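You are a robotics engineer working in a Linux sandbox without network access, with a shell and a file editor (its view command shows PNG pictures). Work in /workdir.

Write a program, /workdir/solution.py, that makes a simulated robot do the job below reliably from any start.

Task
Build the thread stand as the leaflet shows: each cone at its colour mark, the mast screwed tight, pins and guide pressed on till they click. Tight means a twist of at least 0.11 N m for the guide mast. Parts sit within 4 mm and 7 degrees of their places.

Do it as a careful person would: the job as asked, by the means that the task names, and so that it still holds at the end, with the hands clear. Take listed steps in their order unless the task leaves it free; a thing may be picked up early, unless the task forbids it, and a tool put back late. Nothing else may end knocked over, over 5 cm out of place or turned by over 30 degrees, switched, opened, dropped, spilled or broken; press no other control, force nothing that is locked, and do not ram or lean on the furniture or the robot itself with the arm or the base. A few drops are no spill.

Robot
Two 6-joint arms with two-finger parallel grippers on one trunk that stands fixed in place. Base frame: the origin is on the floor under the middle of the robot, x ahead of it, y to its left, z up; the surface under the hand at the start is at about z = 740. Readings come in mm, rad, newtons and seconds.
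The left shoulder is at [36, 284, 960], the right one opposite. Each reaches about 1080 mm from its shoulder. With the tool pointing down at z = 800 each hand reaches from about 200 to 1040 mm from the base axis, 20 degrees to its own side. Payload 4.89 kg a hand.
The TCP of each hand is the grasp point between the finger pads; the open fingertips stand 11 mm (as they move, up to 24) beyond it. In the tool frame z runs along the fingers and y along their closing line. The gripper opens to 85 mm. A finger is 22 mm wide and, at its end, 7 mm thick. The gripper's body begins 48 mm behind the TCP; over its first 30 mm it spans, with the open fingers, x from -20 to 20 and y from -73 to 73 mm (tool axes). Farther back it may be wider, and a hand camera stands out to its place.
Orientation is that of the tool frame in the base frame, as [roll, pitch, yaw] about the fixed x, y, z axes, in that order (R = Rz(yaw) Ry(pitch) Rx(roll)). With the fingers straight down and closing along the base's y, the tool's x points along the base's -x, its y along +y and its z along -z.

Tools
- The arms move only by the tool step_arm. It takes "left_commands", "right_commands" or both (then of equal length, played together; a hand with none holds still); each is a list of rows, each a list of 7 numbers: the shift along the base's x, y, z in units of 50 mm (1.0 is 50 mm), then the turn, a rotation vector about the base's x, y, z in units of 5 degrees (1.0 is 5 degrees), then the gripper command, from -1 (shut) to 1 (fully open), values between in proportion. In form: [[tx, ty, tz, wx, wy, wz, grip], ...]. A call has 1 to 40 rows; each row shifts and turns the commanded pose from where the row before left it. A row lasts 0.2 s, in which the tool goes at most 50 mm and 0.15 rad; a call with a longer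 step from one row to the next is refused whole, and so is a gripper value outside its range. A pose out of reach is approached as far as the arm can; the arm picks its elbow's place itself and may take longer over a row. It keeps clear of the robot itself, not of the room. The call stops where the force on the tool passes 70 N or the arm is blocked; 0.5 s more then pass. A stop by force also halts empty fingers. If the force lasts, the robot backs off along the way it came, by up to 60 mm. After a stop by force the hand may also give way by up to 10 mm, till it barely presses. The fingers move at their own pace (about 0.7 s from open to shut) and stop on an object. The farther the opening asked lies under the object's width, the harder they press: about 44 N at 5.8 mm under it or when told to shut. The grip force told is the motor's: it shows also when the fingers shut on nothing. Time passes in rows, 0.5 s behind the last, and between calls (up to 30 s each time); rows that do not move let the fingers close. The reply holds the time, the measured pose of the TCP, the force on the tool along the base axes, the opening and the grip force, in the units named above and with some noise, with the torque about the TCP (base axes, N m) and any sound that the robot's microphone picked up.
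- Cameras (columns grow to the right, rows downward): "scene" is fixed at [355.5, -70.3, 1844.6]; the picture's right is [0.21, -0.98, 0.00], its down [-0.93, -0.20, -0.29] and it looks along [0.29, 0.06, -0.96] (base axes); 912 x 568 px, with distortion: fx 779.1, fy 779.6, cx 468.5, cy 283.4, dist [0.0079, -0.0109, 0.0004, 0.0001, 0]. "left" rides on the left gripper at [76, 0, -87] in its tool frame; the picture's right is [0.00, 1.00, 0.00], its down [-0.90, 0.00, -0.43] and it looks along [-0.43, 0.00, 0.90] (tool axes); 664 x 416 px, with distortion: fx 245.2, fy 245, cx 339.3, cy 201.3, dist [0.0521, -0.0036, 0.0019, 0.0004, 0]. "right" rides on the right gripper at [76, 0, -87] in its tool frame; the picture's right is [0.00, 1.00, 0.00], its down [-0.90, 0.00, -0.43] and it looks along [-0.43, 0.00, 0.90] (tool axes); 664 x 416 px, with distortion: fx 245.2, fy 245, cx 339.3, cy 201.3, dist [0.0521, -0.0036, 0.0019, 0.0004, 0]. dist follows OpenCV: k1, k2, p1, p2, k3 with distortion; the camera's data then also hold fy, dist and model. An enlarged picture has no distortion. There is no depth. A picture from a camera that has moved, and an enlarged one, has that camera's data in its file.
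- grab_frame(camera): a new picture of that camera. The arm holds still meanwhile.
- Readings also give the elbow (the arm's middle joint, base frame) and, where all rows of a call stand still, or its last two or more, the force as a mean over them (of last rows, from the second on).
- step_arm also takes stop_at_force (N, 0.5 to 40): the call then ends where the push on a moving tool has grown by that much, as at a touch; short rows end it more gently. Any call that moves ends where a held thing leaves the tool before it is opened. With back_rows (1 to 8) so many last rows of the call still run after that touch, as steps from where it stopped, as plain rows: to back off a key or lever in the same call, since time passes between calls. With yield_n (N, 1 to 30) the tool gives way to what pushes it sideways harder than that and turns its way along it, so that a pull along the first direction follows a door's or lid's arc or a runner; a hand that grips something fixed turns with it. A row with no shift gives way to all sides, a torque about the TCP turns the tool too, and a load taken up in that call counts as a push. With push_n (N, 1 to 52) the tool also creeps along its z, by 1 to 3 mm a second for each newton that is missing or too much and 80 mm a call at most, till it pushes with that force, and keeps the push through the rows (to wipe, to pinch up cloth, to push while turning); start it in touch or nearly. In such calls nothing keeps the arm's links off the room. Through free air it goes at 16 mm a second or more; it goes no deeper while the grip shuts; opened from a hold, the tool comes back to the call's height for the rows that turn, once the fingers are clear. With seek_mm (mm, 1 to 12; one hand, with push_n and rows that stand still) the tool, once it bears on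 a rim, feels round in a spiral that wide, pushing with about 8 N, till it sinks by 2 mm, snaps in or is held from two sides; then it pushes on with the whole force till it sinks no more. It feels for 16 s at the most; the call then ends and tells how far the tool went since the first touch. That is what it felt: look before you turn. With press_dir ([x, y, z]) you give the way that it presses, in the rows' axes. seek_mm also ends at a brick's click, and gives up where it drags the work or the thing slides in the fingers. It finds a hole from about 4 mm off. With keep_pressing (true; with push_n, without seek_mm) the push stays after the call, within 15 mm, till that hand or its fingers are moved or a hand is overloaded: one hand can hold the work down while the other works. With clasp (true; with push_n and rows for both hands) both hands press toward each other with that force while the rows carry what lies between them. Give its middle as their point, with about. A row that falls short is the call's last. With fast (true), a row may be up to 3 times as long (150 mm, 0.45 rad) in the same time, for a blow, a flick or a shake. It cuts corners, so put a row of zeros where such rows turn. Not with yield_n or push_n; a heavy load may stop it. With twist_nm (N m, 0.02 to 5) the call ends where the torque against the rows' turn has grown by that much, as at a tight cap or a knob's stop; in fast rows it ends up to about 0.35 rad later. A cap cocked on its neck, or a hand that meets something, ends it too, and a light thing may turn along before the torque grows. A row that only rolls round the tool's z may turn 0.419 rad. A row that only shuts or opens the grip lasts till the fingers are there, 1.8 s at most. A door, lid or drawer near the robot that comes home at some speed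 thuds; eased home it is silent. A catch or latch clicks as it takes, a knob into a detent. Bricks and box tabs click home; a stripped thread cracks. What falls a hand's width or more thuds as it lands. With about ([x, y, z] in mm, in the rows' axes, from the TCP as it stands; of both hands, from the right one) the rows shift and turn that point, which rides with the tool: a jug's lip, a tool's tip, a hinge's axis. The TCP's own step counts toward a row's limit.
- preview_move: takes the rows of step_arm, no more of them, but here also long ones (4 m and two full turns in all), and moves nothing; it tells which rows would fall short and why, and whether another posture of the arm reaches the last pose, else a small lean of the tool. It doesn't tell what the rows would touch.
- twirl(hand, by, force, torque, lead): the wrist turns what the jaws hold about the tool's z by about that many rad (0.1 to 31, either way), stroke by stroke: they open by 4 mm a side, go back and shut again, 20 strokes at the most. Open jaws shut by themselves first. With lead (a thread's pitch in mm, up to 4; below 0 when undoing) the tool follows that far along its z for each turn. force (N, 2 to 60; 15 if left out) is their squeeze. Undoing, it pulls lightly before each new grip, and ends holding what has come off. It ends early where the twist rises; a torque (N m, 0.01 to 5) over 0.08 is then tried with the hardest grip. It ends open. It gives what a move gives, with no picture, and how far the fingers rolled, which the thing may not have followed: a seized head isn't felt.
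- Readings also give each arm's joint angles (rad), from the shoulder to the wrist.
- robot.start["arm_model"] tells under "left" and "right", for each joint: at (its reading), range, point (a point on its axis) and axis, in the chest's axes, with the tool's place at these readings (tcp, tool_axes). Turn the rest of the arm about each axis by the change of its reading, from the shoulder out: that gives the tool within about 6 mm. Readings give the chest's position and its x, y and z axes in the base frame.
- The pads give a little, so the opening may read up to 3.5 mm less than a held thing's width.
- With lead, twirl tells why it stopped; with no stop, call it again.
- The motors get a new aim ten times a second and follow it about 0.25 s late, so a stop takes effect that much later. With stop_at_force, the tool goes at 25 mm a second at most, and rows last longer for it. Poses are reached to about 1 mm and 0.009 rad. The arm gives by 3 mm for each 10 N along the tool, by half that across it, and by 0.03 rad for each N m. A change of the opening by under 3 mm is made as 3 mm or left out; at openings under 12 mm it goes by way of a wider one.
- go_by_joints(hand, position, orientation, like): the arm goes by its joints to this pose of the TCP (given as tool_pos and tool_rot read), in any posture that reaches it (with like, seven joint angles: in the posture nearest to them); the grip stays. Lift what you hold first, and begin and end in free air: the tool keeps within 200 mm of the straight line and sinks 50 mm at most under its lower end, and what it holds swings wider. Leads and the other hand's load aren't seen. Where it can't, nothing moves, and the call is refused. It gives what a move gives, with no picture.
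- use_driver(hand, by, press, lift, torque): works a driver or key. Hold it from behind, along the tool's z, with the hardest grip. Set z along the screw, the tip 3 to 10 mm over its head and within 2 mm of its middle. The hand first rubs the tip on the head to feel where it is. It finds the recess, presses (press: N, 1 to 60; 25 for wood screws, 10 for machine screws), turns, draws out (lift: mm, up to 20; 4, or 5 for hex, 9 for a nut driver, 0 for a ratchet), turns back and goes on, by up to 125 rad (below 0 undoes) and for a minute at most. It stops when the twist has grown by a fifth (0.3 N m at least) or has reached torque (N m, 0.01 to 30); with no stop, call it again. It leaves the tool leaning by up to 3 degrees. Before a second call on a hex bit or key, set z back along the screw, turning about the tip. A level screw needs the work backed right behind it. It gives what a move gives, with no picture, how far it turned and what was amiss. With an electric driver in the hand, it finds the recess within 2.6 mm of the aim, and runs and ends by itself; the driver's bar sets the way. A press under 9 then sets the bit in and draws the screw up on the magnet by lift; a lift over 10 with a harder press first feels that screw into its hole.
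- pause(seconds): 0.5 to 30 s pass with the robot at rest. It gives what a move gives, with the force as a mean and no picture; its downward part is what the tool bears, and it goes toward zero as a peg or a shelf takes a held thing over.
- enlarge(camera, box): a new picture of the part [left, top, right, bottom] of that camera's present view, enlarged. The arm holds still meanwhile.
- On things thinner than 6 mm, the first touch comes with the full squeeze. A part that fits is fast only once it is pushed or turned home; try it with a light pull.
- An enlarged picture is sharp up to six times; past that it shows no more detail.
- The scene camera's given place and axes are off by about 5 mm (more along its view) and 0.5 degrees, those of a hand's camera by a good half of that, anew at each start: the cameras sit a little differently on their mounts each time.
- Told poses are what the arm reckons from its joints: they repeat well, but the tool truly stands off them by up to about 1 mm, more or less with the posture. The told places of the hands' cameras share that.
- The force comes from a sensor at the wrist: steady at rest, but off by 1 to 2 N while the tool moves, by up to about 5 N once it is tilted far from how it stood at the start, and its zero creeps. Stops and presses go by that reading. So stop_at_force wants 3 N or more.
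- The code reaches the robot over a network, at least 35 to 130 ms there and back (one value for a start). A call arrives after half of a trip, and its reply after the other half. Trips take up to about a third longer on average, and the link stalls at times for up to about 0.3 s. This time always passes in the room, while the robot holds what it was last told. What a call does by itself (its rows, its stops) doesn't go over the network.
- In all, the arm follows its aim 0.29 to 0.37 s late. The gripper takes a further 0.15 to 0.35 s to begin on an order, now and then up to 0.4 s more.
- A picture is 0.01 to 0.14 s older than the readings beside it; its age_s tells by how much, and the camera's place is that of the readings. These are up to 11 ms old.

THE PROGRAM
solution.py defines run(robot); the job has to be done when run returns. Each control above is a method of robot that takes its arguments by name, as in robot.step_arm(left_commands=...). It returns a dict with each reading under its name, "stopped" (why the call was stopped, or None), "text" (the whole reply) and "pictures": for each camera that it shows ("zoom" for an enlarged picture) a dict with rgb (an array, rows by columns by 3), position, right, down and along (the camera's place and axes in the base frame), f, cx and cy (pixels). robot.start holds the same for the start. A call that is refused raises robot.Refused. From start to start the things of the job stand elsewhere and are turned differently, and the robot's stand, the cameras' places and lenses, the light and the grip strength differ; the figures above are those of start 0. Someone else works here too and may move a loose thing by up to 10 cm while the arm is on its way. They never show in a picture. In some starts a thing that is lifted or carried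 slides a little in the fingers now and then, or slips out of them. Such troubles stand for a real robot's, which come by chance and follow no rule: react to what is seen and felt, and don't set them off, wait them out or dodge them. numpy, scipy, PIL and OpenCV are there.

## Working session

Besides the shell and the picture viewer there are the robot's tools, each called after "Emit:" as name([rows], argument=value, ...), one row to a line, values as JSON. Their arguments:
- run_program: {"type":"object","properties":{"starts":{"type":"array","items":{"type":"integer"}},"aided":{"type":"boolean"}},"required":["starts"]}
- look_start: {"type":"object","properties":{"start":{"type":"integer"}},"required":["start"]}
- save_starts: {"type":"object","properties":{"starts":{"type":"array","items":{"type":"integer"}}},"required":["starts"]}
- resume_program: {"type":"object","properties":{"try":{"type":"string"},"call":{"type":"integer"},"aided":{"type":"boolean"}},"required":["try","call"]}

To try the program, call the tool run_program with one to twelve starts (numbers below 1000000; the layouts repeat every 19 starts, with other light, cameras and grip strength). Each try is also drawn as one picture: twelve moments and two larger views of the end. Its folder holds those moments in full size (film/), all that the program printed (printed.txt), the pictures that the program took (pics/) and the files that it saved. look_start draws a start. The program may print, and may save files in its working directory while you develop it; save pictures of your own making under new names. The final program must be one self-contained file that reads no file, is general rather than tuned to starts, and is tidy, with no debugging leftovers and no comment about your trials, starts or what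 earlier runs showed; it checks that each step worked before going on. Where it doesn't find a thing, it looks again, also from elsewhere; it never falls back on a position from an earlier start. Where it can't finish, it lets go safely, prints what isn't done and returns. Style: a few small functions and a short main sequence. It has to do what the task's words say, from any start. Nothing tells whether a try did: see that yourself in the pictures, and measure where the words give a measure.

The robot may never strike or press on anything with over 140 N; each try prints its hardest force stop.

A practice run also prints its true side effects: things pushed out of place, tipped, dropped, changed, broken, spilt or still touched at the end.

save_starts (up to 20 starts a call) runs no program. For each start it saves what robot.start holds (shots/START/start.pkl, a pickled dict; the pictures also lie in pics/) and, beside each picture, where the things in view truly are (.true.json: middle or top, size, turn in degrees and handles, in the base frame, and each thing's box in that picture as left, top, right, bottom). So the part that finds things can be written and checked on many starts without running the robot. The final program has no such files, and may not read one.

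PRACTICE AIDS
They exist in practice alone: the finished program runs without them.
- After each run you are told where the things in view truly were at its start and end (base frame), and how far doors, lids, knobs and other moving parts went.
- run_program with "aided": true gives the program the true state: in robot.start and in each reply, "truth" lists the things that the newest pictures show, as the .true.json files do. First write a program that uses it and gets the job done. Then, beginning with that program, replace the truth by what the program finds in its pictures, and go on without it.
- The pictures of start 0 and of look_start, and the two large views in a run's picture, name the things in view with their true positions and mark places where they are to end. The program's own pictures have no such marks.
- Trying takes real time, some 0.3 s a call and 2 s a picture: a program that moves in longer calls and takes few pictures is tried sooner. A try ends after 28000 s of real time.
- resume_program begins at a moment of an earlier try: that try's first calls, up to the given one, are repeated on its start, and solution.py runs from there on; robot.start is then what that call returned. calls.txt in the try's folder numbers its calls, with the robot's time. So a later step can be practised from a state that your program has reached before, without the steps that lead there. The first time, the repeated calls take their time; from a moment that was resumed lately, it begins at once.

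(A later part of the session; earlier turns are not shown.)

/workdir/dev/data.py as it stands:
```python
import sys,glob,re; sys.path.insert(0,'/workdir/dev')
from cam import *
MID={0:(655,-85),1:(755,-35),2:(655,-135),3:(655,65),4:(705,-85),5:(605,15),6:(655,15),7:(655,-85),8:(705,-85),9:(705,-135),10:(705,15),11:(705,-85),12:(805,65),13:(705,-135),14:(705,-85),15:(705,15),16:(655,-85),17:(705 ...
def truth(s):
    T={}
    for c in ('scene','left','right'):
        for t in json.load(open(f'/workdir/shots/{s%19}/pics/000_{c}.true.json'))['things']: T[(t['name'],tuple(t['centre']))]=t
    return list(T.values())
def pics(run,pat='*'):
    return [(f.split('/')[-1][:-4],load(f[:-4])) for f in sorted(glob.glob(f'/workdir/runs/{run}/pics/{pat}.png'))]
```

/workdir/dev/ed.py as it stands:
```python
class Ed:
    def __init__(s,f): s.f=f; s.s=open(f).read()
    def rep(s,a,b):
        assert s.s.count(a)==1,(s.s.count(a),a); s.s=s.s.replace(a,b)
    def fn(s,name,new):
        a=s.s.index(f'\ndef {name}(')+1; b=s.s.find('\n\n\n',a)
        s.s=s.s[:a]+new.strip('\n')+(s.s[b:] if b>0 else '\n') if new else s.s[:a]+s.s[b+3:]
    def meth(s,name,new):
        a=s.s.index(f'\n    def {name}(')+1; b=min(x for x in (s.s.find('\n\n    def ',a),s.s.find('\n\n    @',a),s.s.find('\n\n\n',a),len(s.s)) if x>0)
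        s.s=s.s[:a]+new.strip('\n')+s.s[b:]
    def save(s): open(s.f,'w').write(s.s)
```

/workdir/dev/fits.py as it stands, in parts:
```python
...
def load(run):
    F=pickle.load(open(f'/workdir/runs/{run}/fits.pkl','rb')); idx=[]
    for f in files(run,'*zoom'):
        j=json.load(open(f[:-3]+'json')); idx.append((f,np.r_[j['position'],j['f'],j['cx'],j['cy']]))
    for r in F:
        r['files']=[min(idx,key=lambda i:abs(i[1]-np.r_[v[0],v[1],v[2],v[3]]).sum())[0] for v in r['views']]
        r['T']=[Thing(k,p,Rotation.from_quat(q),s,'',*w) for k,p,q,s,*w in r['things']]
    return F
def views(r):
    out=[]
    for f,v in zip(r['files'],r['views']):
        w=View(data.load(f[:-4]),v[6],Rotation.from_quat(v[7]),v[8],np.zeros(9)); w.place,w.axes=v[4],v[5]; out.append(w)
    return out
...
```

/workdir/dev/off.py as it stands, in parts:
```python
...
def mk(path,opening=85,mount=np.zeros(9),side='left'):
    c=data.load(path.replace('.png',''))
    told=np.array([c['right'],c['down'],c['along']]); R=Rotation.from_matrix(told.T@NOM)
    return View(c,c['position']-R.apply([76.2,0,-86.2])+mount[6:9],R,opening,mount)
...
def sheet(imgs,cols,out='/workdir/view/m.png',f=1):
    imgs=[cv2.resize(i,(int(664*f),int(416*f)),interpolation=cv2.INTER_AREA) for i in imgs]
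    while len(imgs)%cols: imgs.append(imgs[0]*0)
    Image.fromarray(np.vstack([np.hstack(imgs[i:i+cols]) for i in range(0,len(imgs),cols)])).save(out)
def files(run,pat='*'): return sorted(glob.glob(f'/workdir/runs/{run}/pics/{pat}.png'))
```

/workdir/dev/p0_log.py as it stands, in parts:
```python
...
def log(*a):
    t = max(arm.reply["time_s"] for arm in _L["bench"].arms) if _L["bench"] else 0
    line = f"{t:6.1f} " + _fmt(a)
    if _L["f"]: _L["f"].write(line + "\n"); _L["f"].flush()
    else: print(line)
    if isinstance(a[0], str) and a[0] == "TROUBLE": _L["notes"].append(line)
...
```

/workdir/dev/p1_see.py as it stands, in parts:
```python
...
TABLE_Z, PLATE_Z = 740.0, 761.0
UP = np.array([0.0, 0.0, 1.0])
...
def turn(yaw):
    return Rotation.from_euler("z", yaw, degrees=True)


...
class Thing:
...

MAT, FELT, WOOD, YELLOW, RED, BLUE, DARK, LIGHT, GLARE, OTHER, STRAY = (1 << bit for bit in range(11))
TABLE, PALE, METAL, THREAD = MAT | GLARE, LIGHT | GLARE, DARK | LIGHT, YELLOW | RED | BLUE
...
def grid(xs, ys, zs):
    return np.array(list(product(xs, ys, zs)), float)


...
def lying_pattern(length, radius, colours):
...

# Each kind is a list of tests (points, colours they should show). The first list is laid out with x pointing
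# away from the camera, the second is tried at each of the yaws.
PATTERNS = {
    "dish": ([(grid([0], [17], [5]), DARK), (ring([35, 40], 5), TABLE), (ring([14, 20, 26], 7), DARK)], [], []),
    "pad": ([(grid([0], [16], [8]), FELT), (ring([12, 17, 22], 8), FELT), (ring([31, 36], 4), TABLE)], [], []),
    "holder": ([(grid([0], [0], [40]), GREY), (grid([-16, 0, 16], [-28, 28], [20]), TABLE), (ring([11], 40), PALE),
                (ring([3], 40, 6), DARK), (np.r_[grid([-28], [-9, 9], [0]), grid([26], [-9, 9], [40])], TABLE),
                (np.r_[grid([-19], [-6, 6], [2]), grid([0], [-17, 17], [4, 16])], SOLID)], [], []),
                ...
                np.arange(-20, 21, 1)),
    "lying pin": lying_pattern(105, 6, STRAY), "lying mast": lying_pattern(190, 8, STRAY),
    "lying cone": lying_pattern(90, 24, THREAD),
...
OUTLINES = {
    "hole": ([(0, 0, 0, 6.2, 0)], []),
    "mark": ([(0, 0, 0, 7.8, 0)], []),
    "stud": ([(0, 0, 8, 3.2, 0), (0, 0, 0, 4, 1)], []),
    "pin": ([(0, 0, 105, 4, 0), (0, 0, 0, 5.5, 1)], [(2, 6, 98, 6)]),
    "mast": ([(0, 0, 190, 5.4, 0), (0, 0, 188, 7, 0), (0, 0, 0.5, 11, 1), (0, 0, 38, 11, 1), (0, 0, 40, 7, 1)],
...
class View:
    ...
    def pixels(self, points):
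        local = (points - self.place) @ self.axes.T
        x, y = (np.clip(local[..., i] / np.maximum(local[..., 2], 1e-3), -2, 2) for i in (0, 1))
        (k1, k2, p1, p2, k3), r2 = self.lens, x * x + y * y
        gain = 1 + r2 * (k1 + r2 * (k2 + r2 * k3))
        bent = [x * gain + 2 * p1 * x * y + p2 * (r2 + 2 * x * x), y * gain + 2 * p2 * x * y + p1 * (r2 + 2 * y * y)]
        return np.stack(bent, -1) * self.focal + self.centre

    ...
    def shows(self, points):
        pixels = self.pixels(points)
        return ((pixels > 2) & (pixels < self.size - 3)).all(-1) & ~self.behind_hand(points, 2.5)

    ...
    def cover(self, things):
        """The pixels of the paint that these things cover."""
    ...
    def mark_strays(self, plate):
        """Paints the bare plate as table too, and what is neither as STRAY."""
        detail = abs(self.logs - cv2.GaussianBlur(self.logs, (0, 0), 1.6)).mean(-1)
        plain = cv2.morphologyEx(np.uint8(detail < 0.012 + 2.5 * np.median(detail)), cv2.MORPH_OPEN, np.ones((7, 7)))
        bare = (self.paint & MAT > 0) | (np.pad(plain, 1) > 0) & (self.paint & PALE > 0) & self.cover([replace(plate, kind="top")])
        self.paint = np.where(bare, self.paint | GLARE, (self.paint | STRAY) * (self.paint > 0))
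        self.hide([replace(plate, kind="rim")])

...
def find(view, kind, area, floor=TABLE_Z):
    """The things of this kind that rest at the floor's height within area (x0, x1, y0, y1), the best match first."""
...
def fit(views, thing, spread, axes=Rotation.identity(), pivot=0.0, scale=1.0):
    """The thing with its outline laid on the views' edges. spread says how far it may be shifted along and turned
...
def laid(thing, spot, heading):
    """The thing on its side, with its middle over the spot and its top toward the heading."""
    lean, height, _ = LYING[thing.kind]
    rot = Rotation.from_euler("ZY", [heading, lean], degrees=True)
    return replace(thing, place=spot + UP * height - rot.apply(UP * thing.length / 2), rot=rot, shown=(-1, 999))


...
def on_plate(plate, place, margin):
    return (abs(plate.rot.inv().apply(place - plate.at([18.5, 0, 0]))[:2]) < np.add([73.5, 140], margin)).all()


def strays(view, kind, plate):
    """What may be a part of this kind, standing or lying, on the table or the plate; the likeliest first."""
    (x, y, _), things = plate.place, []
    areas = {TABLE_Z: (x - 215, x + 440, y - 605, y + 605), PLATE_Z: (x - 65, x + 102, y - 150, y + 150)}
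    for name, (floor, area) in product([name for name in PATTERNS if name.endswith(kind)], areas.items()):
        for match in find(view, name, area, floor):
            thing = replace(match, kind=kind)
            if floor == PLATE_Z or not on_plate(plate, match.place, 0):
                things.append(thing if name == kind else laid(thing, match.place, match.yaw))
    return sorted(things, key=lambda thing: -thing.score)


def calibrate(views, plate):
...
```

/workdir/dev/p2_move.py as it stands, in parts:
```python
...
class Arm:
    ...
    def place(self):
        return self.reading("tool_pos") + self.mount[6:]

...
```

```bash
cd /workdir; f(){ echo "--- $1"; awk -v a=$2 -v b=$3 '$1>=a && $1<=b' runs/017_start$1/log.txt | grep -v -E "${4:-zzz}" | cut -c1-150 | head -${5:-30}; }; f 102 259 410 'postures|ease|stray|CONFIRM pin.* 0.[0-1]' 60; f 103 796 935 'postures|ease|aimed|tap' 20; f 107 77 200 'postures|ease|aimed|stray' 30
```

```text
--- 102
 259.1   truth pin [-0.3 0.3 1.0] tilt 0 yaw 64.0
 259.1 CONFIRM pin [0.1 0.4 -0.4] [0.4 0.5 -0.0] 0.63 1
 259.1 == ('pin', 2)
 259.1 grasp pin left [809.2 198.9 826.6 -45.0 24.0  0.0] 33
 263.3   truth pin [-0.4 0.9 0.5] tilt 0 yaw -81.0
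 263.3 seen [812.6 197.5 746.0] [1.9 0.1 0.0] 0.0 0.58
 267.9   truth pin [-2.3 0.8 0.5] tilt 0 yaw -81.0
 267.9 low [0.0 0.1 0.1 -0.1 -0.2 0.0] [2.3 -2.3 0.0] 0.5
 278.0 socket [0.6 0.3 0.0] 0.95
 278.0   truth pin [-4.2 0.5 2.1] tilt 0 yaw -36.0
 278.0 held [-2.9 0.3 0.9][-0.2 2.0 -0.0] 0.62 | [-2.5 0.3 0.3][-0.2 3.2 -0.0] 0.66 | 
 280.1   aimed [-0.1 0.2 3.7]
 282.7 tap (0, 0) [1.2 0.0 -4.0] [2.5 -0.1 3.3]
 285.0 press [648.4 -180.9 833.6] None [2.6 -0.6 10.3]
 291.0   truth pin [-3.3 0.3 8.0] tilt 4 yaw -36.0
 297.1 top [0.1 -0.3 -6.1] 2.6999999999999997
 299.4 press [655.8 -182.0 837.6] None [10.2 0.4 24.7]
 302.5 top [2.7  0.8 -39.5] False
 305.9 TROUBLE the pin does not click home
 310.8   truth pin [-7.3 0.3 12.0] tilt 8 yaw -34.0
 317.4 top [-0.7 -0.1 -6.3] -0.09999999999999987
 319.7 press [658.9 -181.2 821.9] None [1.0 0.2 1.7]
 319.7 top [-0.1 -0.2 -54.4] False
 323.4 TROUBLE the pin does not click home
 327.6   truth pin [-10.3  0.3 12.0] tilt 11 yaw -34.0
 330.4   truth pin [-10.3  0.3 12.0] tilt 11 yaw -34.0
 330.4 TROUBLE the pin is not at its place
 335.4   truth pin [42.7 -36.2 44.0] tilt 11 yaw -34.0
 344.7   truth pin [-420.1 416.6  65.0] tilt 11 yaw -34.0
 344.7   truth pin [3.7 -33.7 44.0] tilt 11 yaw -34.0
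 347.7   truth pin [-26.3 -36.2 44.0] tilt 11 yaw -34.0
 347.7   truth pin [-12.3  8.3 33.0] tilt 0 yaw 64.0
 347.7 new pin [678.3 -97.2 767.0] 0.58
 347.7 grasp pin right [659.1 -156.1 785.9  72.0  0.0  0.0] 13
 352.1   truth pin [-17.8 -33.6 44.0] tilt 11 yaw -34.0
 352.1   truth pin [-15.9 -39.0 44.0] tilt 11 yaw -34.0
 352.1 seen [652.3 -191.2 767.0] [-26.0 -94.0  0.0] -164.6 0.32
 352.1 grasp pin right [655.0 -130.6 788.0  87.4  16.0  0.0] 13
 356.3   truth pin [-10.4 -41.9 44.0] tilt 11 yaw -34.0
 356.3   truth pin [-10.8 -42.2 44.0] tilt 11 yaw -34.0
 356.3 seen [655.1 -87.8 767.0] [2.8 103.4  0.0] -178.5 0.39
 356.3 grasp pin right [653.9 -151.1 788.0  88.9  16.0  0.0] 14
 359.1   truth pin [-9.9 -40.4 44.0] tilt 11 yaw -34.0
 359.1   truth pin [-10.8 -42.3 44.0] tilt 11 yaw -34.0
 359.1 seen [653.3 -191.8 767.0] [-1.8 -104.0  0.0] 179.2 0.38
 359.1 grasp pin right [655.3 -131.2 788.0  88.1  16.0  0.0] 14
 362.1   truth pin [-10.8 -41.4 44.0] tilt 11 yaw -34.0
 362.1   truth pin [-10.7 -40.4 44.0] tilt 11 yaw -34.0
 362.1 seen [654.9 -87.9 767.0] [1.5 103.9  0.0] -179.2 0.39
 362.1 grasp pin right [653.7 -151.3 788.0  88.9  16.0  0.0] 14
 364.8   truth pin [-9.6 -40.3 44.0] tilt 11 yaw -34.0
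 364.8   truth pin [-10.2 -36.3 44.0] tilt 11 yaw -34.0
 364.8 seen [653.3 -191.7 767.0] [-1.5 -103.8  0.0] 179.1 0.38
 364.8 grasp pin right [655.5 -131.2 788.0  88.0  16.0  0.0] 14
 367.9   truth pin [-10.9 -41.4 44.0] tilt 11 yaw -34.0
 367.9   truth pin [-10.1 -39.8 44.0] tilt 11 yaw -34.0
 367.9 seen [655.4 -88.7 767.0] [2.0 103.0  0.0] -179.4 0.39
 367.9 TROUBLE no pin is to be found
 372.7 grasp pin right [653.8 -152.1 788.0  88.6  16.0  0.0] 14
 373.8   truth pin [-9.9 -39.4 44.0] tilt 11 yaw -34.0
--- 103
 796.8 DROPPED guide [764.4 -93.2 1011.3] thud, thud, thud
 796.8 TROUBLE the guide is not in the jaws
 798.0 CONFIRM guide [-4.5 0.5 -9.5] [0.0 0.0 0.6] 0.11 1
 800.4 CONFIRM guide [1.4 1.8 0.5] [0.0 0.0 -0.9] 0.1 1
 800.4 TROUBLE the guide is not at its place
 807.4 stray guide [527.5 -146.5 753.0] 0.82 -> False [524.0 -147.6 753.0] 169 0.63
 807.4 stray guide [647.5 -30.5 774.0] 0.78 -> False [657.2 -26.0 774.0] 140 0.05
 807.4 stray guide [652.0 -221.0 774.0] 0.77 -> False [653.6 -209.3 774.0] -88 0.1
 807.4 new guide [524.0 -147.6 740.0] 0.63
 807.4 grasp guide left [525.6 -148.0 767.9 -191.4  8.0  0.0] 32
 816.9 seen [523.3 -148.8 740.0] [-0.7 -1.2 0.0] 0.0 0.59
 821.4 low [-0.5 0.1 -0.2 -0.1 0.0 0.2] [-0.1 0.2 0.0] 0.53
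 833.6   truth mast [0.1 -0.3 -0.6] tilt 0 yaw -87.0
 833.6 socket [0.4 1.3 0.0] 0.72
 833.6 held [-1.8 1.6 3.1][0.1 -1.8 0.0] 0.51 | [-1.7 1.6 3.8][0.1 -2.3 -0.0] 0.50 | FAR
 843.6   truth mast [-0.3 -1.6 -0.6] tilt 0 yaw -87.0
 843.6 socket [-0.3 -0.1 0.0] 0.74
 843.6 held [-0.2 -0.3 0.8][-0.2 0.3 0.0] 0.57 | [-0.3 -0.3 0.0][-0.2 0.9 0.0] 0.57 | 
 869.3   truth mast [0.0 -1.4 -0.6] tilt 0 yaw -87.0
 869.3 socket [0.1 0.2 0.0] 0.73
--- 107
  77.3 DROPPED pin [747.7 183.6 799.3] None
  77.3 TROUBLE the pin is not in the jaws
  81.6   truth pin [-67.5 85.6 -52.3] tilt 90 yaw -32.0
  81.6 CONFIRM pin [-1.4 -0.0 -7.9] [-0.8 0.7 0.0] 0.04 1
  83.8   truth pin [-67.5 85.6 -52.3] tilt 90 yaw -32.0
  83.8 CONFIRM pin [-1.1 -2.5 -6.2] [-1.6 0.9 0.0] 0.12 1
  83.8 TROUBLE the pin is not at its place
  88.8   truth pin [3.3 -2.2 0.7] tilt 90 yaw -32.0
  88.8   truth pin [-150.2 500.6  0.7] tilt 90 yaw -32.0
  88.8   truth pin [28.0 440.6  0.7] tilt 90 yaw -32.0
  88.8 new pin [761.0 290.8 746.0] 0.68
  88.8 grasp pin left [756.4 243.7 767.0 58.1 16.0  0.0] -42
  94.0   truth pin [2.3 -0.1 0.7] tilt 90 yaw -32.0
  94.0   truth pin [-0.0 -0.9 0.7] tilt 90 yaw -32.0
  94.0 seen [762.2 292.4 746.0] [1.3 1.6 0.0] 1.3 0.62
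  98.3   truth pin [0.0 -1.1 0.7] tilt 90 yaw -32.0
  98.3 low [0.1 -0.4 9.6 -0.2 0.1 0.2] [0.0 -0.7 0.0] 0.62
  98.3 TROUBLE the pin is not between the jaws
 102.1 grasp pin left [758.7 245.2 767.0 59.4 16.0  0.0] -38
 103.7   truth pin [0.0 -1.1 0.7] tilt 90 yaw -32.0
 103.7   truth pin [-0.3 -1.1 0.7] tilt 90 yaw -32.0
 103.7 seen [764.7 290.3 746.0] [2.5 -2.0 0.0] -1.5 0.63
 107.8   truth pin [-1.2 0.2 0.7] tilt 90 yaw -32.0
 107.8 low [-0.3 0.5 9.8 -0.1 -0.1 0.2] [-0.4 0.1 0.0] 0.45
 107.8 TROUBLE the pin is not between the jaws
 111.5 grasp pin left [750.6 249.1 767.0 57.8 16.0  0.0] -16
 113.0   truth pin [-1.2 0.2 0.7] tilt 90 yaw -32.0
 113.0   truth pin [-0.4 -0.6 0.7] tilt 90 yaw -32.0
 113.0 seen [762.9 291.6 746.0] [-1.8 1.3 0.0] 1.3 0.63
 117.1   truth pin [-0.5 -0.5 0.7] tilt 90 yaw -32.0
```

```bash
cd /workdir; head -30 dev/fits.py | cut -c1-200; python3 dev/fits.py 017_start102:267.9 017_start102:278.0.1 017_start102:170.5 017_start103:816.9 2>&1 | tail -5
```

```text
"""python3 fits.py RUN [t0 t1 | kind] : list fits / draw them (prior yellow, fitted magenta)"""
from off import *
import json
def load(run):
    F=pickle.load(open(f'/workdir/runs/{run}/fits.pkl','rb')); idx=[]
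    for f in files(run,'*zoom'):
        j=json.load(open(f[:-3]+'json')); idx.append((f,np.r_[j['position'],j['f'],j['cx'],j['cy']]))
    for r in F:
        r['files']=[min(idx,key=lambda i:abs(i[1]-np.r_[v[0],v[1],v[2],v[3]]).sum())[0] for v in r['views']]
        r['T']=[Thing(k,p,Rotation.from_quat(q),s,'',*w) for k,p,q,s,*w in r['things']]
    return F
def views(r):
    out=[]
    for f,v in zip(r['files'],r['views']):
        w=View(data.load(f[:-4]),v[6],Rotation.from_quat(v[7]),v[8],np.zeros(9)); w.place,w.axes=v[4],v[5]; out.append(w)
    return out
def show(rs,cols=3,f=.75):
    ims=[]
    for r in rs:
        v=views(r)[-1]; im=draw(v,r['T'][1],draw(v,r['T'][0],scale=r['scale'],col=(255,255,0)),scale=r['scale'])
        cv2.putText(im,f"{r['t']:.0f} {r['T'][1].kind} {r['T'][1].score:.2f}",(5,25),0,.8,(255,0,0),2); ims.append(im)
    sheet(ims,cols,f=f)
if __name__=='__main__':
    rs=[]
    for spec in sys.argv[1:]:
        run,*ts=spec.split(':'); F=load(run)
        for t in ts:
            t,*i=t.split('.'); c=[r for r in F if abs(r['t']-float(t))<1.01]
            rs+= [c[int(i[0])]] if i else c
    show(rs)
Traceback (most recent call last):
  File "/workdir/dev/fits.py", line 29, in <module>
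    rs+= [c[int(i[0])]] if i else c
          ~^^^^^^^^^^^
IndexError: list index out of range
```

```bash
cd /workdir; python3 dev/fits.py 017_start102:268 017_start102:278.2 017_start102:170.2 017_start102:170.3 017_start103:817 017_start103:833.1 2>&1 | tail -5
```

```text
(no output)
```

View /workdir/view/m.png

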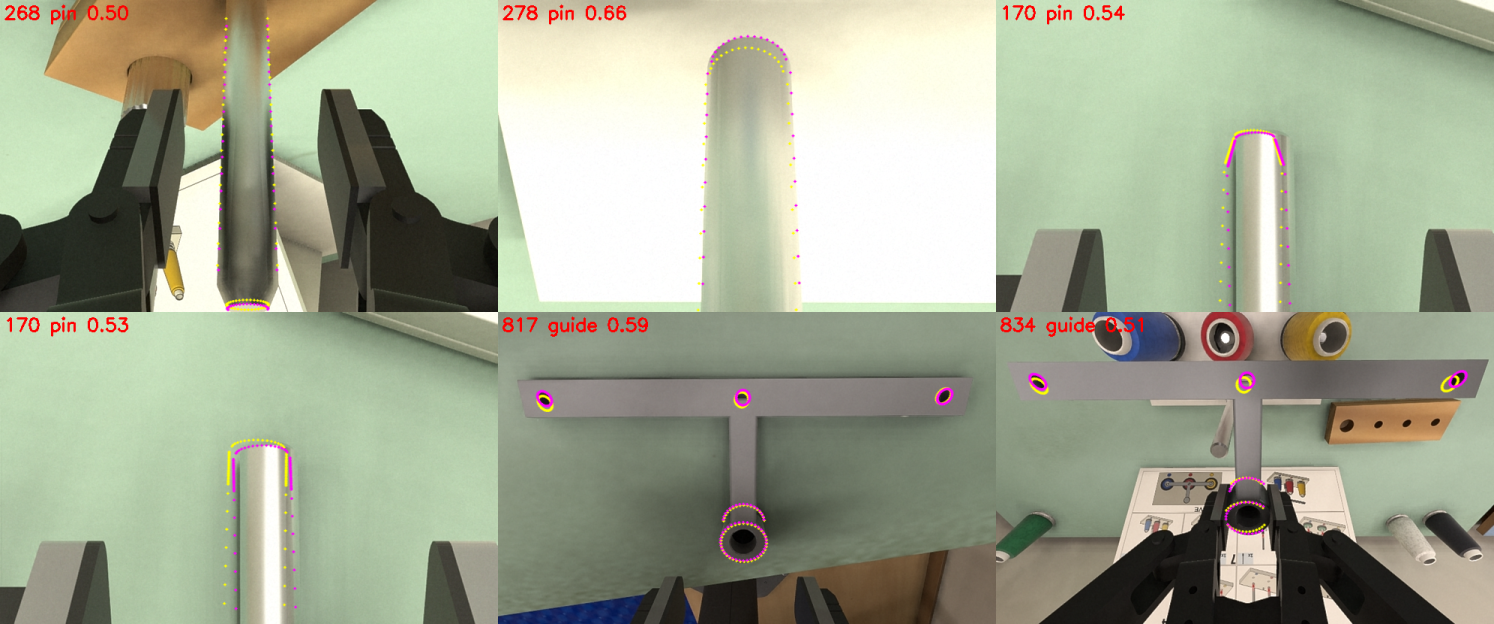

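```bash
cd /workdir; grep -h -o "tilt 1[0-9][0-9]" runs/017_*/log.txt | sort | uniq -c; grep -h "truth guide" runs/017_start103/log.txt | tail -3; cat > /tmp/q.py <<'E'
import sys; sys.path.insert(0,'/workdir/dev'); sys.argv=sys.argv[:1]
from fits import *
ims=[]
for s in (100,102,103,107):
    F=load(f'017_start{s}'); seen=set()
    for r in F:
        if r['T'][0].kind=='pin' and len(r['files'])==3 and r['files'][1] not in seen and len(seen)<2 and r['t']<300:
            seen.add(r['files'][1])
            for f in r['files'][1:]:
                im=cv2.cvtColor(cv2.imread(f),cv2.COLOR_BGR2RGB)[58:358,182:482].copy(); cv2.putText(im,f"{s} {r['t']:.0f}",(5,25),0,.8,(255,0,0),2); ims.append(im)
print(len(ims)); sheet(ims,6,f=.8)
E
python3 /tmp/q.py
```

```text
14
```

View /workdir/view/m.png

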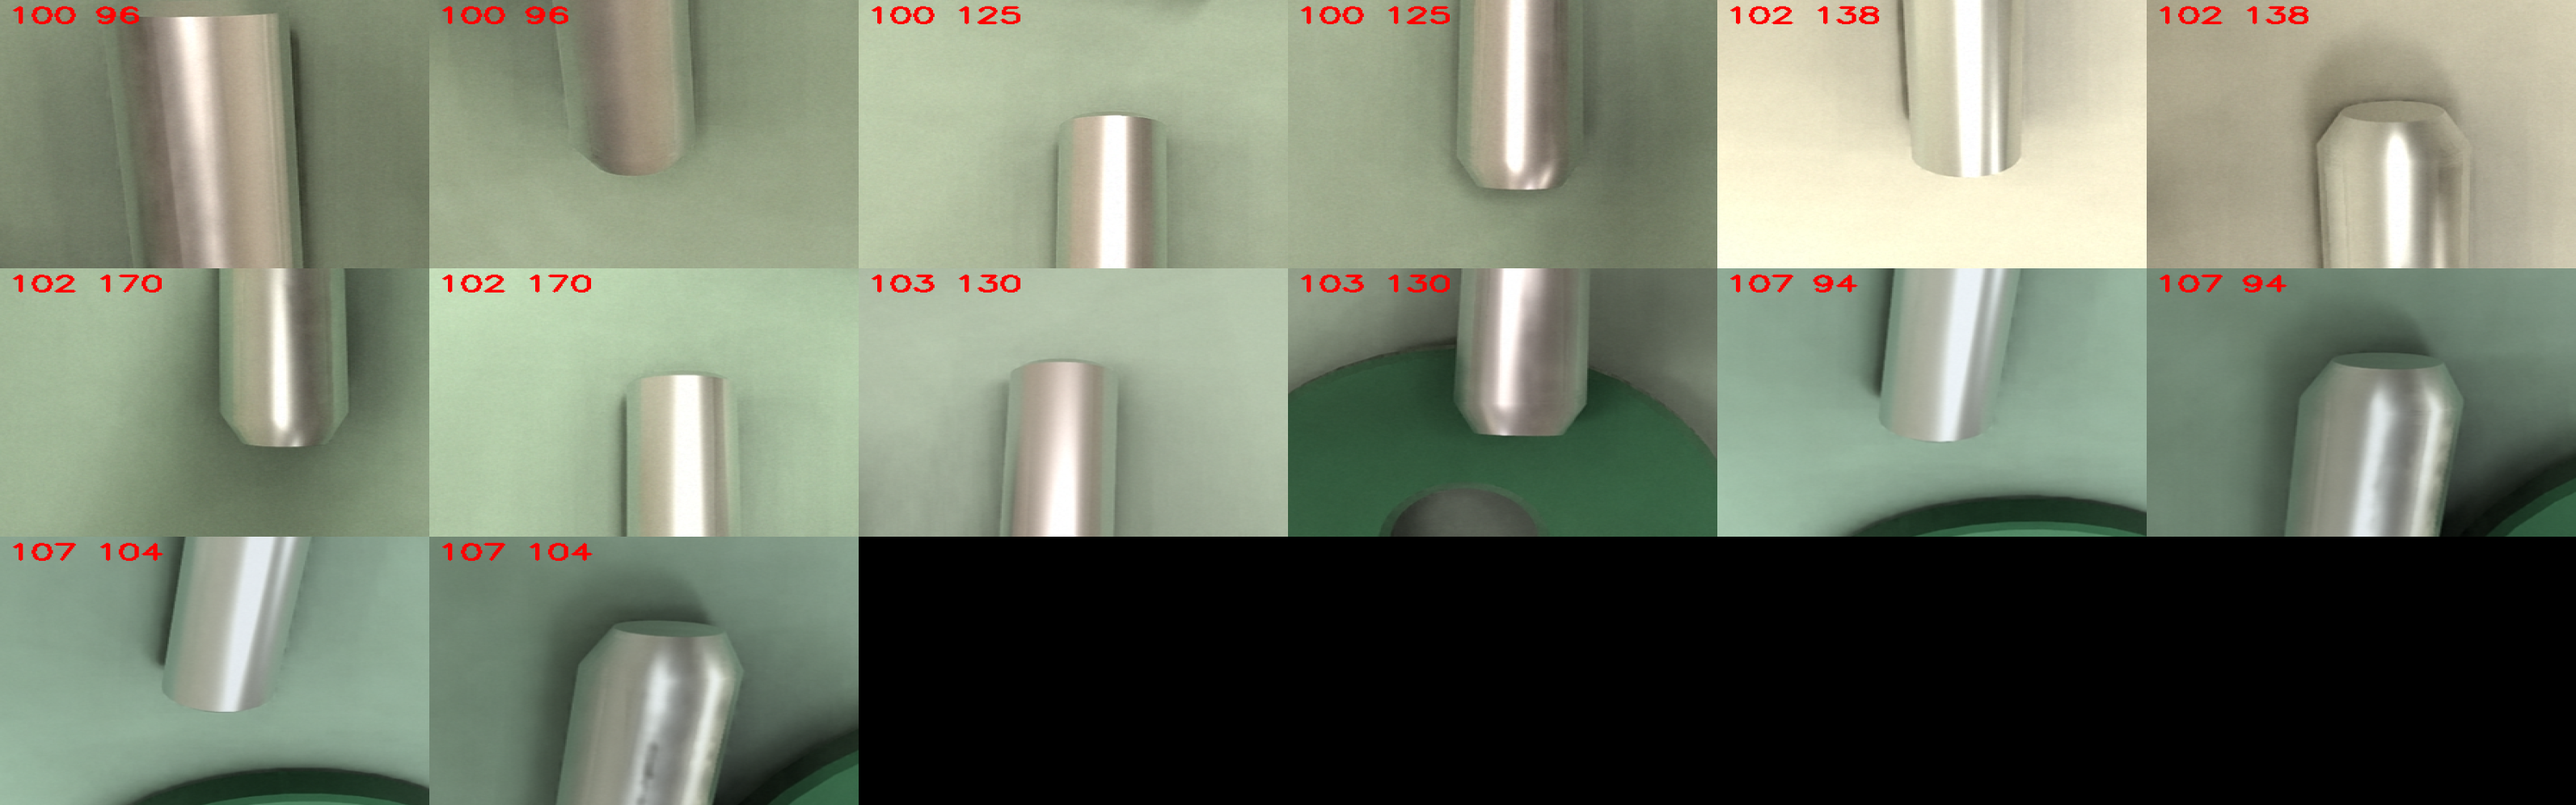

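```bash
cd /workdir; cat dev/off.py | head -20; cat > dev/t24.py <<'E'
import sys; sys.path.insert(0,'/workdir/dev'); sys.argv=sys.argv[:1]
from fits import *
import off
M=sys.modules[fit.__module__]
cases=[]
for s in (100,102,103,107):
    F=load(f'017_start{s}'); seen={}
    for r in F:
        if r['T'][0].kind=='pin' and len(r['files'])==3 and r['t']<300: seen.setdefault(r['files'][1],[]).append(r)
    for rs in seen.values(): cases.append((s,rs[0]['t'],views(rs[0]),[r['T'][0] for r in rs]))
for fl in ([(1, 6, 8, 6), (10, 6, 97, 6), (99, 5.8, 104.5, 4.2)],[(.3, 6, 4, 6), (6, 6, 99, 6), (101.3, 5.9, 104.7, 4.1)],[(.3, 6, 4, 6), (6, 6, 99, 6), (100.3, 5.9, 104.7, 4.1)],[(.3, 6, 4, 6), (6, 6, 99, 6), (102.2, 5.9, 104.8, 4.1)]):
  for r0 in (5.5,5.9):
    M.OUTLINES['lying pin']=([(0,0,105,4,1),(0,0,0,r0,1)],fl); out=[]
    for s,t,V,T in cases:
        sc=[fit(V,th,[10,4,3,0,2.5,300/105],turn(th.yaw),52.5).score for th in T]; out.append(f'{sc[0]:.2f}/{sc[0]-sc[1]:+.2f}')
    print(fl[2],r0,*out)
print([(c[0],round(c[1])) for c in cases])
E
OMP_NUM_THREADS=1 python3 dev/t24.py
```

```text
import sys; sys.path.insert(0,'/workdir/dev')
from p1_see import *
import p1_see; p1_see.log_fit=p1_see.log=lambda *a:None
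import data, glob, pickle
from PIL import Image
np.set_printoptions(suppress=True,precision=2,linewidth=170)
NOM=np.array([[0,1,0],[-.9026,0,-.4306],[-.4306,0,.9026]])
def mk(path,opening=85,mount=np.zeros(9),side='left'):
    c=data.load(path.replace('.png',''))
    told=np.array([c['right'],c['down'],c['along']]); R=Rotation.from_matrix(told.T@NOM)
    return View(c,c['position']-R.apply([76.2,0,-86.2])+mount[6:9],R,opening,mount)
PAL={0:(0,0,0),MAT:(120,200,140),GLARE:(200,255,220),FELT:(0,100,0),WOOD:(190,120,40),YELLOW:(255,255,0),RED:(255,0,0),BLUE:(0,0,255),DARK:(60,60,60),LIGHT:(255,255,255),METAL:(160,160,160),OTHER:(255,0,255)}
def painted(v):
    o=np.zeros(v.paint.shape+(3,),np.uint8)
    for k,c in PAL.items(): o[v.paint==k]=c
    o[(v.paint&WOOD>0)&(v.paint!=WOOD)]=(220,160,90)
    return o[1:-1,1:-1]
def draw(v,th,img=None,scale=1,col=(255,0,255)):
    img=v.picture['rgb'].copy() if img is None else img
    p,_=outline(th,v.place); P=th.at(p*scale); P=P[v.shows(P)]
(99, 5.8, 104.5, 4.2) 5.5 0.50/+0.07 0.53/+0.07 0.51/+0.00 0.54/+0.01 0.49/-0.01 0.54/+0.00 0.64/+0.06 0.62/+0.08 0.63/+0.06 0.63/+0.09 0.64/+0.02
(99, 5.8, 104.5, 4.2) 5.9 0.50/+0.07 0.53/+0.08 0.51/+0.01 0.53/+0.01 0.48/-0.02 0.53/-0.00 0.62/+0.04 0.63/+0.08 0.63/+0.08 0.63/+0.07 0.64/+0.03
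(101.3, 5.9, 104.7, 4.1) 5.5 0.48/+0.12 0.52/+0.09 0.47/-0.00 0.45/-0.07 0.52/+0.07 0.46/-0.07 0.64/+0.12 0.63/+0.11 0.63/+0.10 0.63/+0.13 0.62/+0.05
(101.3, 5.9, 104.7, 4.1) 5.9 0.45/+0.08 0.52/+0.09 0.48/-0.00 0.46/-0.05 0.51/+0.06 0.46/-0.07 0.64/+0.12 0.63/+0.11 0.63/+0.10 0.63/+0.13 0.62/+0.05
(100.3, 5.9, 104.7, 4.1) 5.5 0.48/+0.10 0.52/+0.08 0.56/+0.08 0.49/-0.01 0.49/+0.04 0.48/-0.05 0.62/+0.09 0.63/+0.09 0.63/+0.09 0.64/+0.12 0.61/+0.03
(100.3, 5.9, 104.7, 4.1) 5.9 0.46/+0.08 0.52/+0.08 0.54/+0.07 0.47/-0.04 0.49/+0.03 0.48/-0.04 0.62/+0.09 0.63/+0.10 0.64/+0.10 0.64/+0.12 0.61/+0.03
(102.2, 5.9, 104.8, 4.1) 5.5 0.48/+0.13 0.51/+0.08 0.47/-0.02 0.42/-0.06 0.53/+0.07 0.44/-0.06 0.61/+0.10 0.55/+0.05 0.58/+0.06 0.58/+0.07 0.58/+0.03
(102.2, 5.9, 104.8, 4.1) 5.9 0.45/+0.11 0.51/+0.09 0.52/+0.02 0.43/-0.05 0.52/+0.06 0.44/-0.06 0.62/+0.10 0.58/+0.08 0.58/+0.06 0.58/+0.07 0.58/+0.04
[(100, 96), (100, 125), (102, 138), (102, 170), (102, 179), (102, 187), (103, 130), (107, 94), (107, 104), (107, 113), (107, 145)]
```

```bash
cd /workdir; sed -n 20,40p dev/off.py; cat > /tmp/q.py <<'E'
import sys; sys.path.insert(0,'/workdir/dev'); sys.argv=sys.argv[:1]
from fits import *
ims=[]
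for run,p,plate in (('017_start105',[786,323,740],[705,15,740]),('017_start106',[684,-154,761],[705,-85,740])):
    fs=[f for f in files(run,'*') if 'zoom' not in f and 'scene' not in f]; n=0
    for f in fs[::-1]:
        v=mk(f); q=v.pixels(np.add(p,[0,0,52.]))
        if v.place[2]>1080 and v.shows(np.add([p],[0,0,100.])).all() and n<3 and int(f.split('/')[-1][:3])>60:
            n+=1; v.mark_strays(Thing('plate',np.array(plate,float)))
            pa=np.where((v.paint&STRAY>0)[1:-1,1:-1,None],255,0).astype(np.uint8).repeat(3,2); x,y=np.int32(np.clip(q,[60,40],[600,370]))
            ims+=[cv2.resize(a[y-40:y+40,x-60:x+60],(664,416)) for a in (v.picture['rgb'],pa)]; print(f,v.place)
sheet(ims,4,f=.5)
E
python3 /tmp/q.py
```

```text
    p,_=outline(th,v.place); P=th.at(p*scale); P=P[v.shows(P)]
    for u in v.pixels(P): cv2.circle(img,(int(u[0]*16),int(u[1]*16)),20,col,-1,cv2.LINE_AA,4)
    return img
def sheet(imgs,cols,out='/workdir/view/m.png',f=1):
    imgs=[cv2.resize(i,(int(664*f),int(416*f)),interpolation=cv2.INTER_AREA) for i in imgs]
    while len(imgs)%cols: imgs.append(imgs[0]*0)
    Image.fromarray(np.vstack([np.hstack(imgs[i:i+cols]) for i in range(0,len(imgs),cols)])).save(out)
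def files(run,pat='*'): return sorted(glob.glob(f'/workdir/runs/{run}/pics/{pat}.png'))
/workdir/runs/017_start105/pics/126_left.png [ 552.9  365.6 1097.9]
/workdir/runs/017_start105/pics/122_left.png [ 683.2  367.  1099.1]
/workdir/runs/017_start106/pics/156_left.png [ 599.7  -49.1 1097.1]
/workdir/runs/017_start106/pics/138_right.png [ 553.8 -434.7 1097.2]
/workdir/runs/017_start106/pics/124_left.png [ 588.7  -84.3 1097.6]
```

View /workdir/view/m.png

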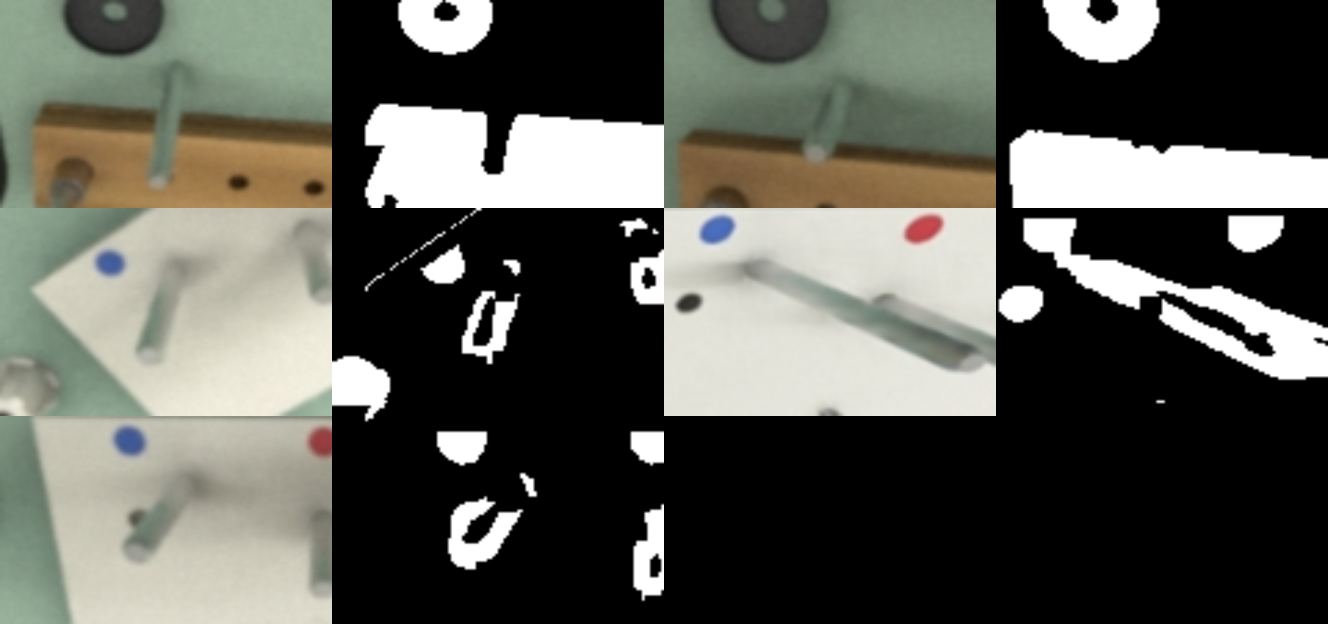

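```bash
cd /workdir; cat > dev/t25.py <<'E'
import glob,re,sys,numpy as np,collections
np.set_printoptions(suppress=True,precision=1)
V=lambda s:[np.array(x.split(),float) for x in re.findall(r'\[([^\]]*)\]',s)]
D=collections.defaultdict(list)
for f in sum([glob.glob(f'runs/{r}_*/log.txt') for r in sys.argv[1:]],[]):
    L=open(f).read().splitlines()
    for i,l in enumerate(L):
        if ' grasp ' in l: g=V(l)[0]; k=l.split()[2]
        if ' low ' in l and 'truth' in L[i-1] and 'tilt 0' in L[i-1]:
            t=V(L[i-1])[0][:2]; d=V(l)[1][:2]; a=np.radians(g[3]); R=np.array([[np.cos(a),np.sin(a)],[-np.sin(a),np.cos(a)]])
            D[k,int(g[4]>=15)].append(np.r_[R@t,R@(t-d)])
for k,v in sorted(D.items()): v=np.array(v); print(k,len(v),'mean',v.mean(0),'sd',v.std(0),'max',abs(v).max(0))
E
python3 dev/t25.py 015 017
```

```text
('cone', 0) 36 mean [ 0.4 -0.3  0.7 -0.2] sd [0.9 0.9 0.9 0.8] max [2.4 1.8 2.4 1.5]
('cone', 1) 3 mean [ 0.1 -0.7 -0.  -0.6] sd [1.2 1.6 0.9 1.9] max [1.6 2.5 1.2 2.8]
('dish', 0) 44 mean [-0.3 -0.5 -0.4 -0.5] sd [0.8 1.  0.8 1. ] max [2.2 3.1 1.7 3. ]
('dish', 1) 2 mean [-0.4  0.1 -0.6  0.1] sd [0.8 0.5 0.9 0.5] max [1.2 0.6 1.5 0.6]
('holder', 0) 39 mean [-0.2 -0.2 -0.3 -0.2] sd [0.8 0.9 0.8 0.9] max [2.1 2.1 1.8 2.2]
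('holder', 1) 2 mean [-0.4 -0.9 -0.4 -0.8] sd [0.7 0.4 0.6 0.3] max [1.1 1.3 1.  1.1]
('mast', 0) 13 mean [-0.5 -0.6 -0.8 -0.7] sd [0.7 1.3 0.7 1.2] max [1.8 2.2 2.2 2.5]
('mast', 1) 1 mean [-0.5 -1.  -0.4 -0.9] sd [0. 0. 0. 0.] max [0.5 1.  0.4 0.9]
('pad', 0) 43 mean [ 1.6 -0.1  1.5 -0.2] sd [10.3  3.2 10.9  3.2] max [68.2 19.6 71.8 20. ]
('pad', 1) 3 mean [-0.  -0.1 -0.4 -0. ] sd [0.6 0.7 0.6 0.7] max [0.9 1.1 1.1 1. ]
('pin', 0) 43 mean [-0.5 -0.4 -0.8 -0.5] sd [0.8 1.1 0.9 1. ] max [2.  3.  2.4 2.7]
('pin', 1) 25 mean [11.   0.3 10.4  0.4] sd [21.4  1.4 22.1  1.5] max [56.4  2.8 53.6  3. ]
```

```bash
cd /workdir/dev; cp p1_see.py /tmp/p1_017.py; cp p3_job.py /tmp/p3_017.py; python3 - <<'E'
from ed import Ed
e=Ed('p1_see.py')
e.rep("(1, 6, 8, 6), (10, 6, 97, 6), (99, 5.8, 104.5, 4.2)","(0.3, 6, 4, 6), (6, 6, 99, 6), (100.9, 5.9, 104.7, 4.1)")
e.rep("OTHER, STRAY = (1 << bit for bit in range(11))","OTHER, STRAY, UPRIGHT, ACROSS = (1 << bit for bit in range(13))")
e.rep('''# Each kind is a list of tests''','''def standing_pattern(length, radius):
    heights = np.linspace(0.3, 0.93, 8) * length
    return ([(grid([radius - 2], [0], [length]), ACROSS), (grid([0], [-radius, radius], heights), UPRIGHT)], [], [])


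# Each kind is a list of tests''')
e.rep('''    "lying pin": lying_pattern(105''','''    "standing pin": standing_pattern(105, 6), "standing mast": standing_pattern(190, 7),
    "lying pin": lying_pattern(105''')
e.meth('mark_strays','''
    def mark_strays(self, plate, known):
        """Paints the bare plate as table too and what is neither as STRAY, adds the edges that are UPRIGHT or
        run ACROSS those, and hides the known things."""
        detail = abs(self.logs - cv2.GaussianBlur(self.logs, (0, 0), 1.6)).mean(-1)
        plain = cv2.morphologyEx(np.uint8(detail < 0.012 + 2.5 * np.median(detail)), cv2.MORPH_OPEN, np.ones((7, 7)))
        on_top = (np.pad(plain, 1) > 0) & (self.paint & PALE > 0) & self.cover([replace(plate, kind="top")])
        colours = np.where(on_top | (self.paint & MAT > 0), self.paint | GLARE, self.paint | STRAY)
        upward = (np.dstack(np.meshgrid(*map(np.arange, self.size))) - self.pixels(self.place - UP)) @ [1, 1j]
        along = np.pad(-(self.edges[1] @ [1, -1j] * np.exp(2j * np.angle(upward))).real, 1)
        edges = np.select([along > 0.25, along < -0.25], [UPRIGHT, ACROSS], OTHER)
        self.paint = (self.paint > 0) * (colours * ~self.cover([replace(plate, kind="rim"), *known])
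                                         | edges * ~self.cover([thing for thing in known if thing.top > PLATE_Z + 10]))
''')
e.fn('strays','''
def strays(view, kind, plate):
    """The likeliest few matches for a part of this kind, standing or lying, on the table or on the plate."""
    (x, y, _), things = plate.place, []
    areas = {TABLE_Z: (x - 215, x + 365, y - 605, y + 605), PLATE_Z: (x - 65, x + 102, y - 150, y + 150)}
    for name, (floor, area) in product([name for name in PATTERNS if name.endswith(kind)], areas.items()):
        matches = [match for match in find(view, name, area, floor) if on_plate(plate, match.place, 0) == (floor == PLATE_Z)]
        for match in matches[:2]:
            thing = replace(match, kind=kind)
            things.append(laid(thing, match.place, match.yaw) if "lying" in name else thing)
    return things
''')
e.save()
E
cat > t26.py <<'E'
import sys; sys.path.insert(0,'/workdir/dev'); sys.argv=sys.argv[:1]
from fits import *
for run,p,plate,known in (('017_start105',[786,323,740],[705,15,740],[Thing('rack',np.array([858.5,333.5,740]),turn(-97)),Thing('mast',np.array([850,259,746.])),Thing('pin',np.array([705,110,746.])),Thing('pin',np.array([705,15,746.]))]),('017_start106',[684,-154,761],[705,-85,740],[Thing('pin',np.array([705,10,746.])),Thing('pin',np.array([705,-85,746.]))])):
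    fs=[f for f in files(run,'*') if 'zoom' not in f and 'scene' not in f]; n=0; P=Thing('plate',np.array(plate,float))
    for f in fs[::-1]:
        v=mk(f)
        if v.place[2]>1080 and v.shows(np.add([p],[0,0,100.])).all() and int(f.split('/')[-1][:3])>100:
            v.mark_strays(P,known); S=[t for t in strays(v,'pin',P) if not t.lying]
            print(f[-14:],v.place.round(),[(np.int32(t.place-p).tolist(),round(t.score,2)) for t in S])
E
OMP_NUM_THREADS=1 python3 t26.py
```

```text
s/126_left.png [ 553.  366. 1098.] [([20, -2, 0], np.float64(0.88)), ([-147, -287, 0], np.float64(0.81))]
s/122_left.png [ 683.  367. 1099.] [([281, 195, 0], np.float64(0.94)), ([3, -1, 0], np.float64(0.81)), ([-119, -203, 21], np.float64(0.38))]
s/156_left.png [ 600.  -49. 1097.] [([127, -212, -21], np.float64(0.94)), ([206, -204, -21], np.float64(0.88)), ([-6, 3, 0], np.float64(1.0)), ([97, -42, 0], np.float64(0.62))]
/138_right.png [ 554. -435. 1097.] [([199, -249, -21], np.float64(1.0)), ([105, -235, -21], np.float64(0.94))]
s/124_left.png [ 589.  -84. 1098.] [([52, 381, -21], np.float64(0.88)), ([173, -41, -21], np.float64(0.78)), ([-5, 0, 0], np.float64(0.81)), ([19, 168, 0], np.float64(0.39))]
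```

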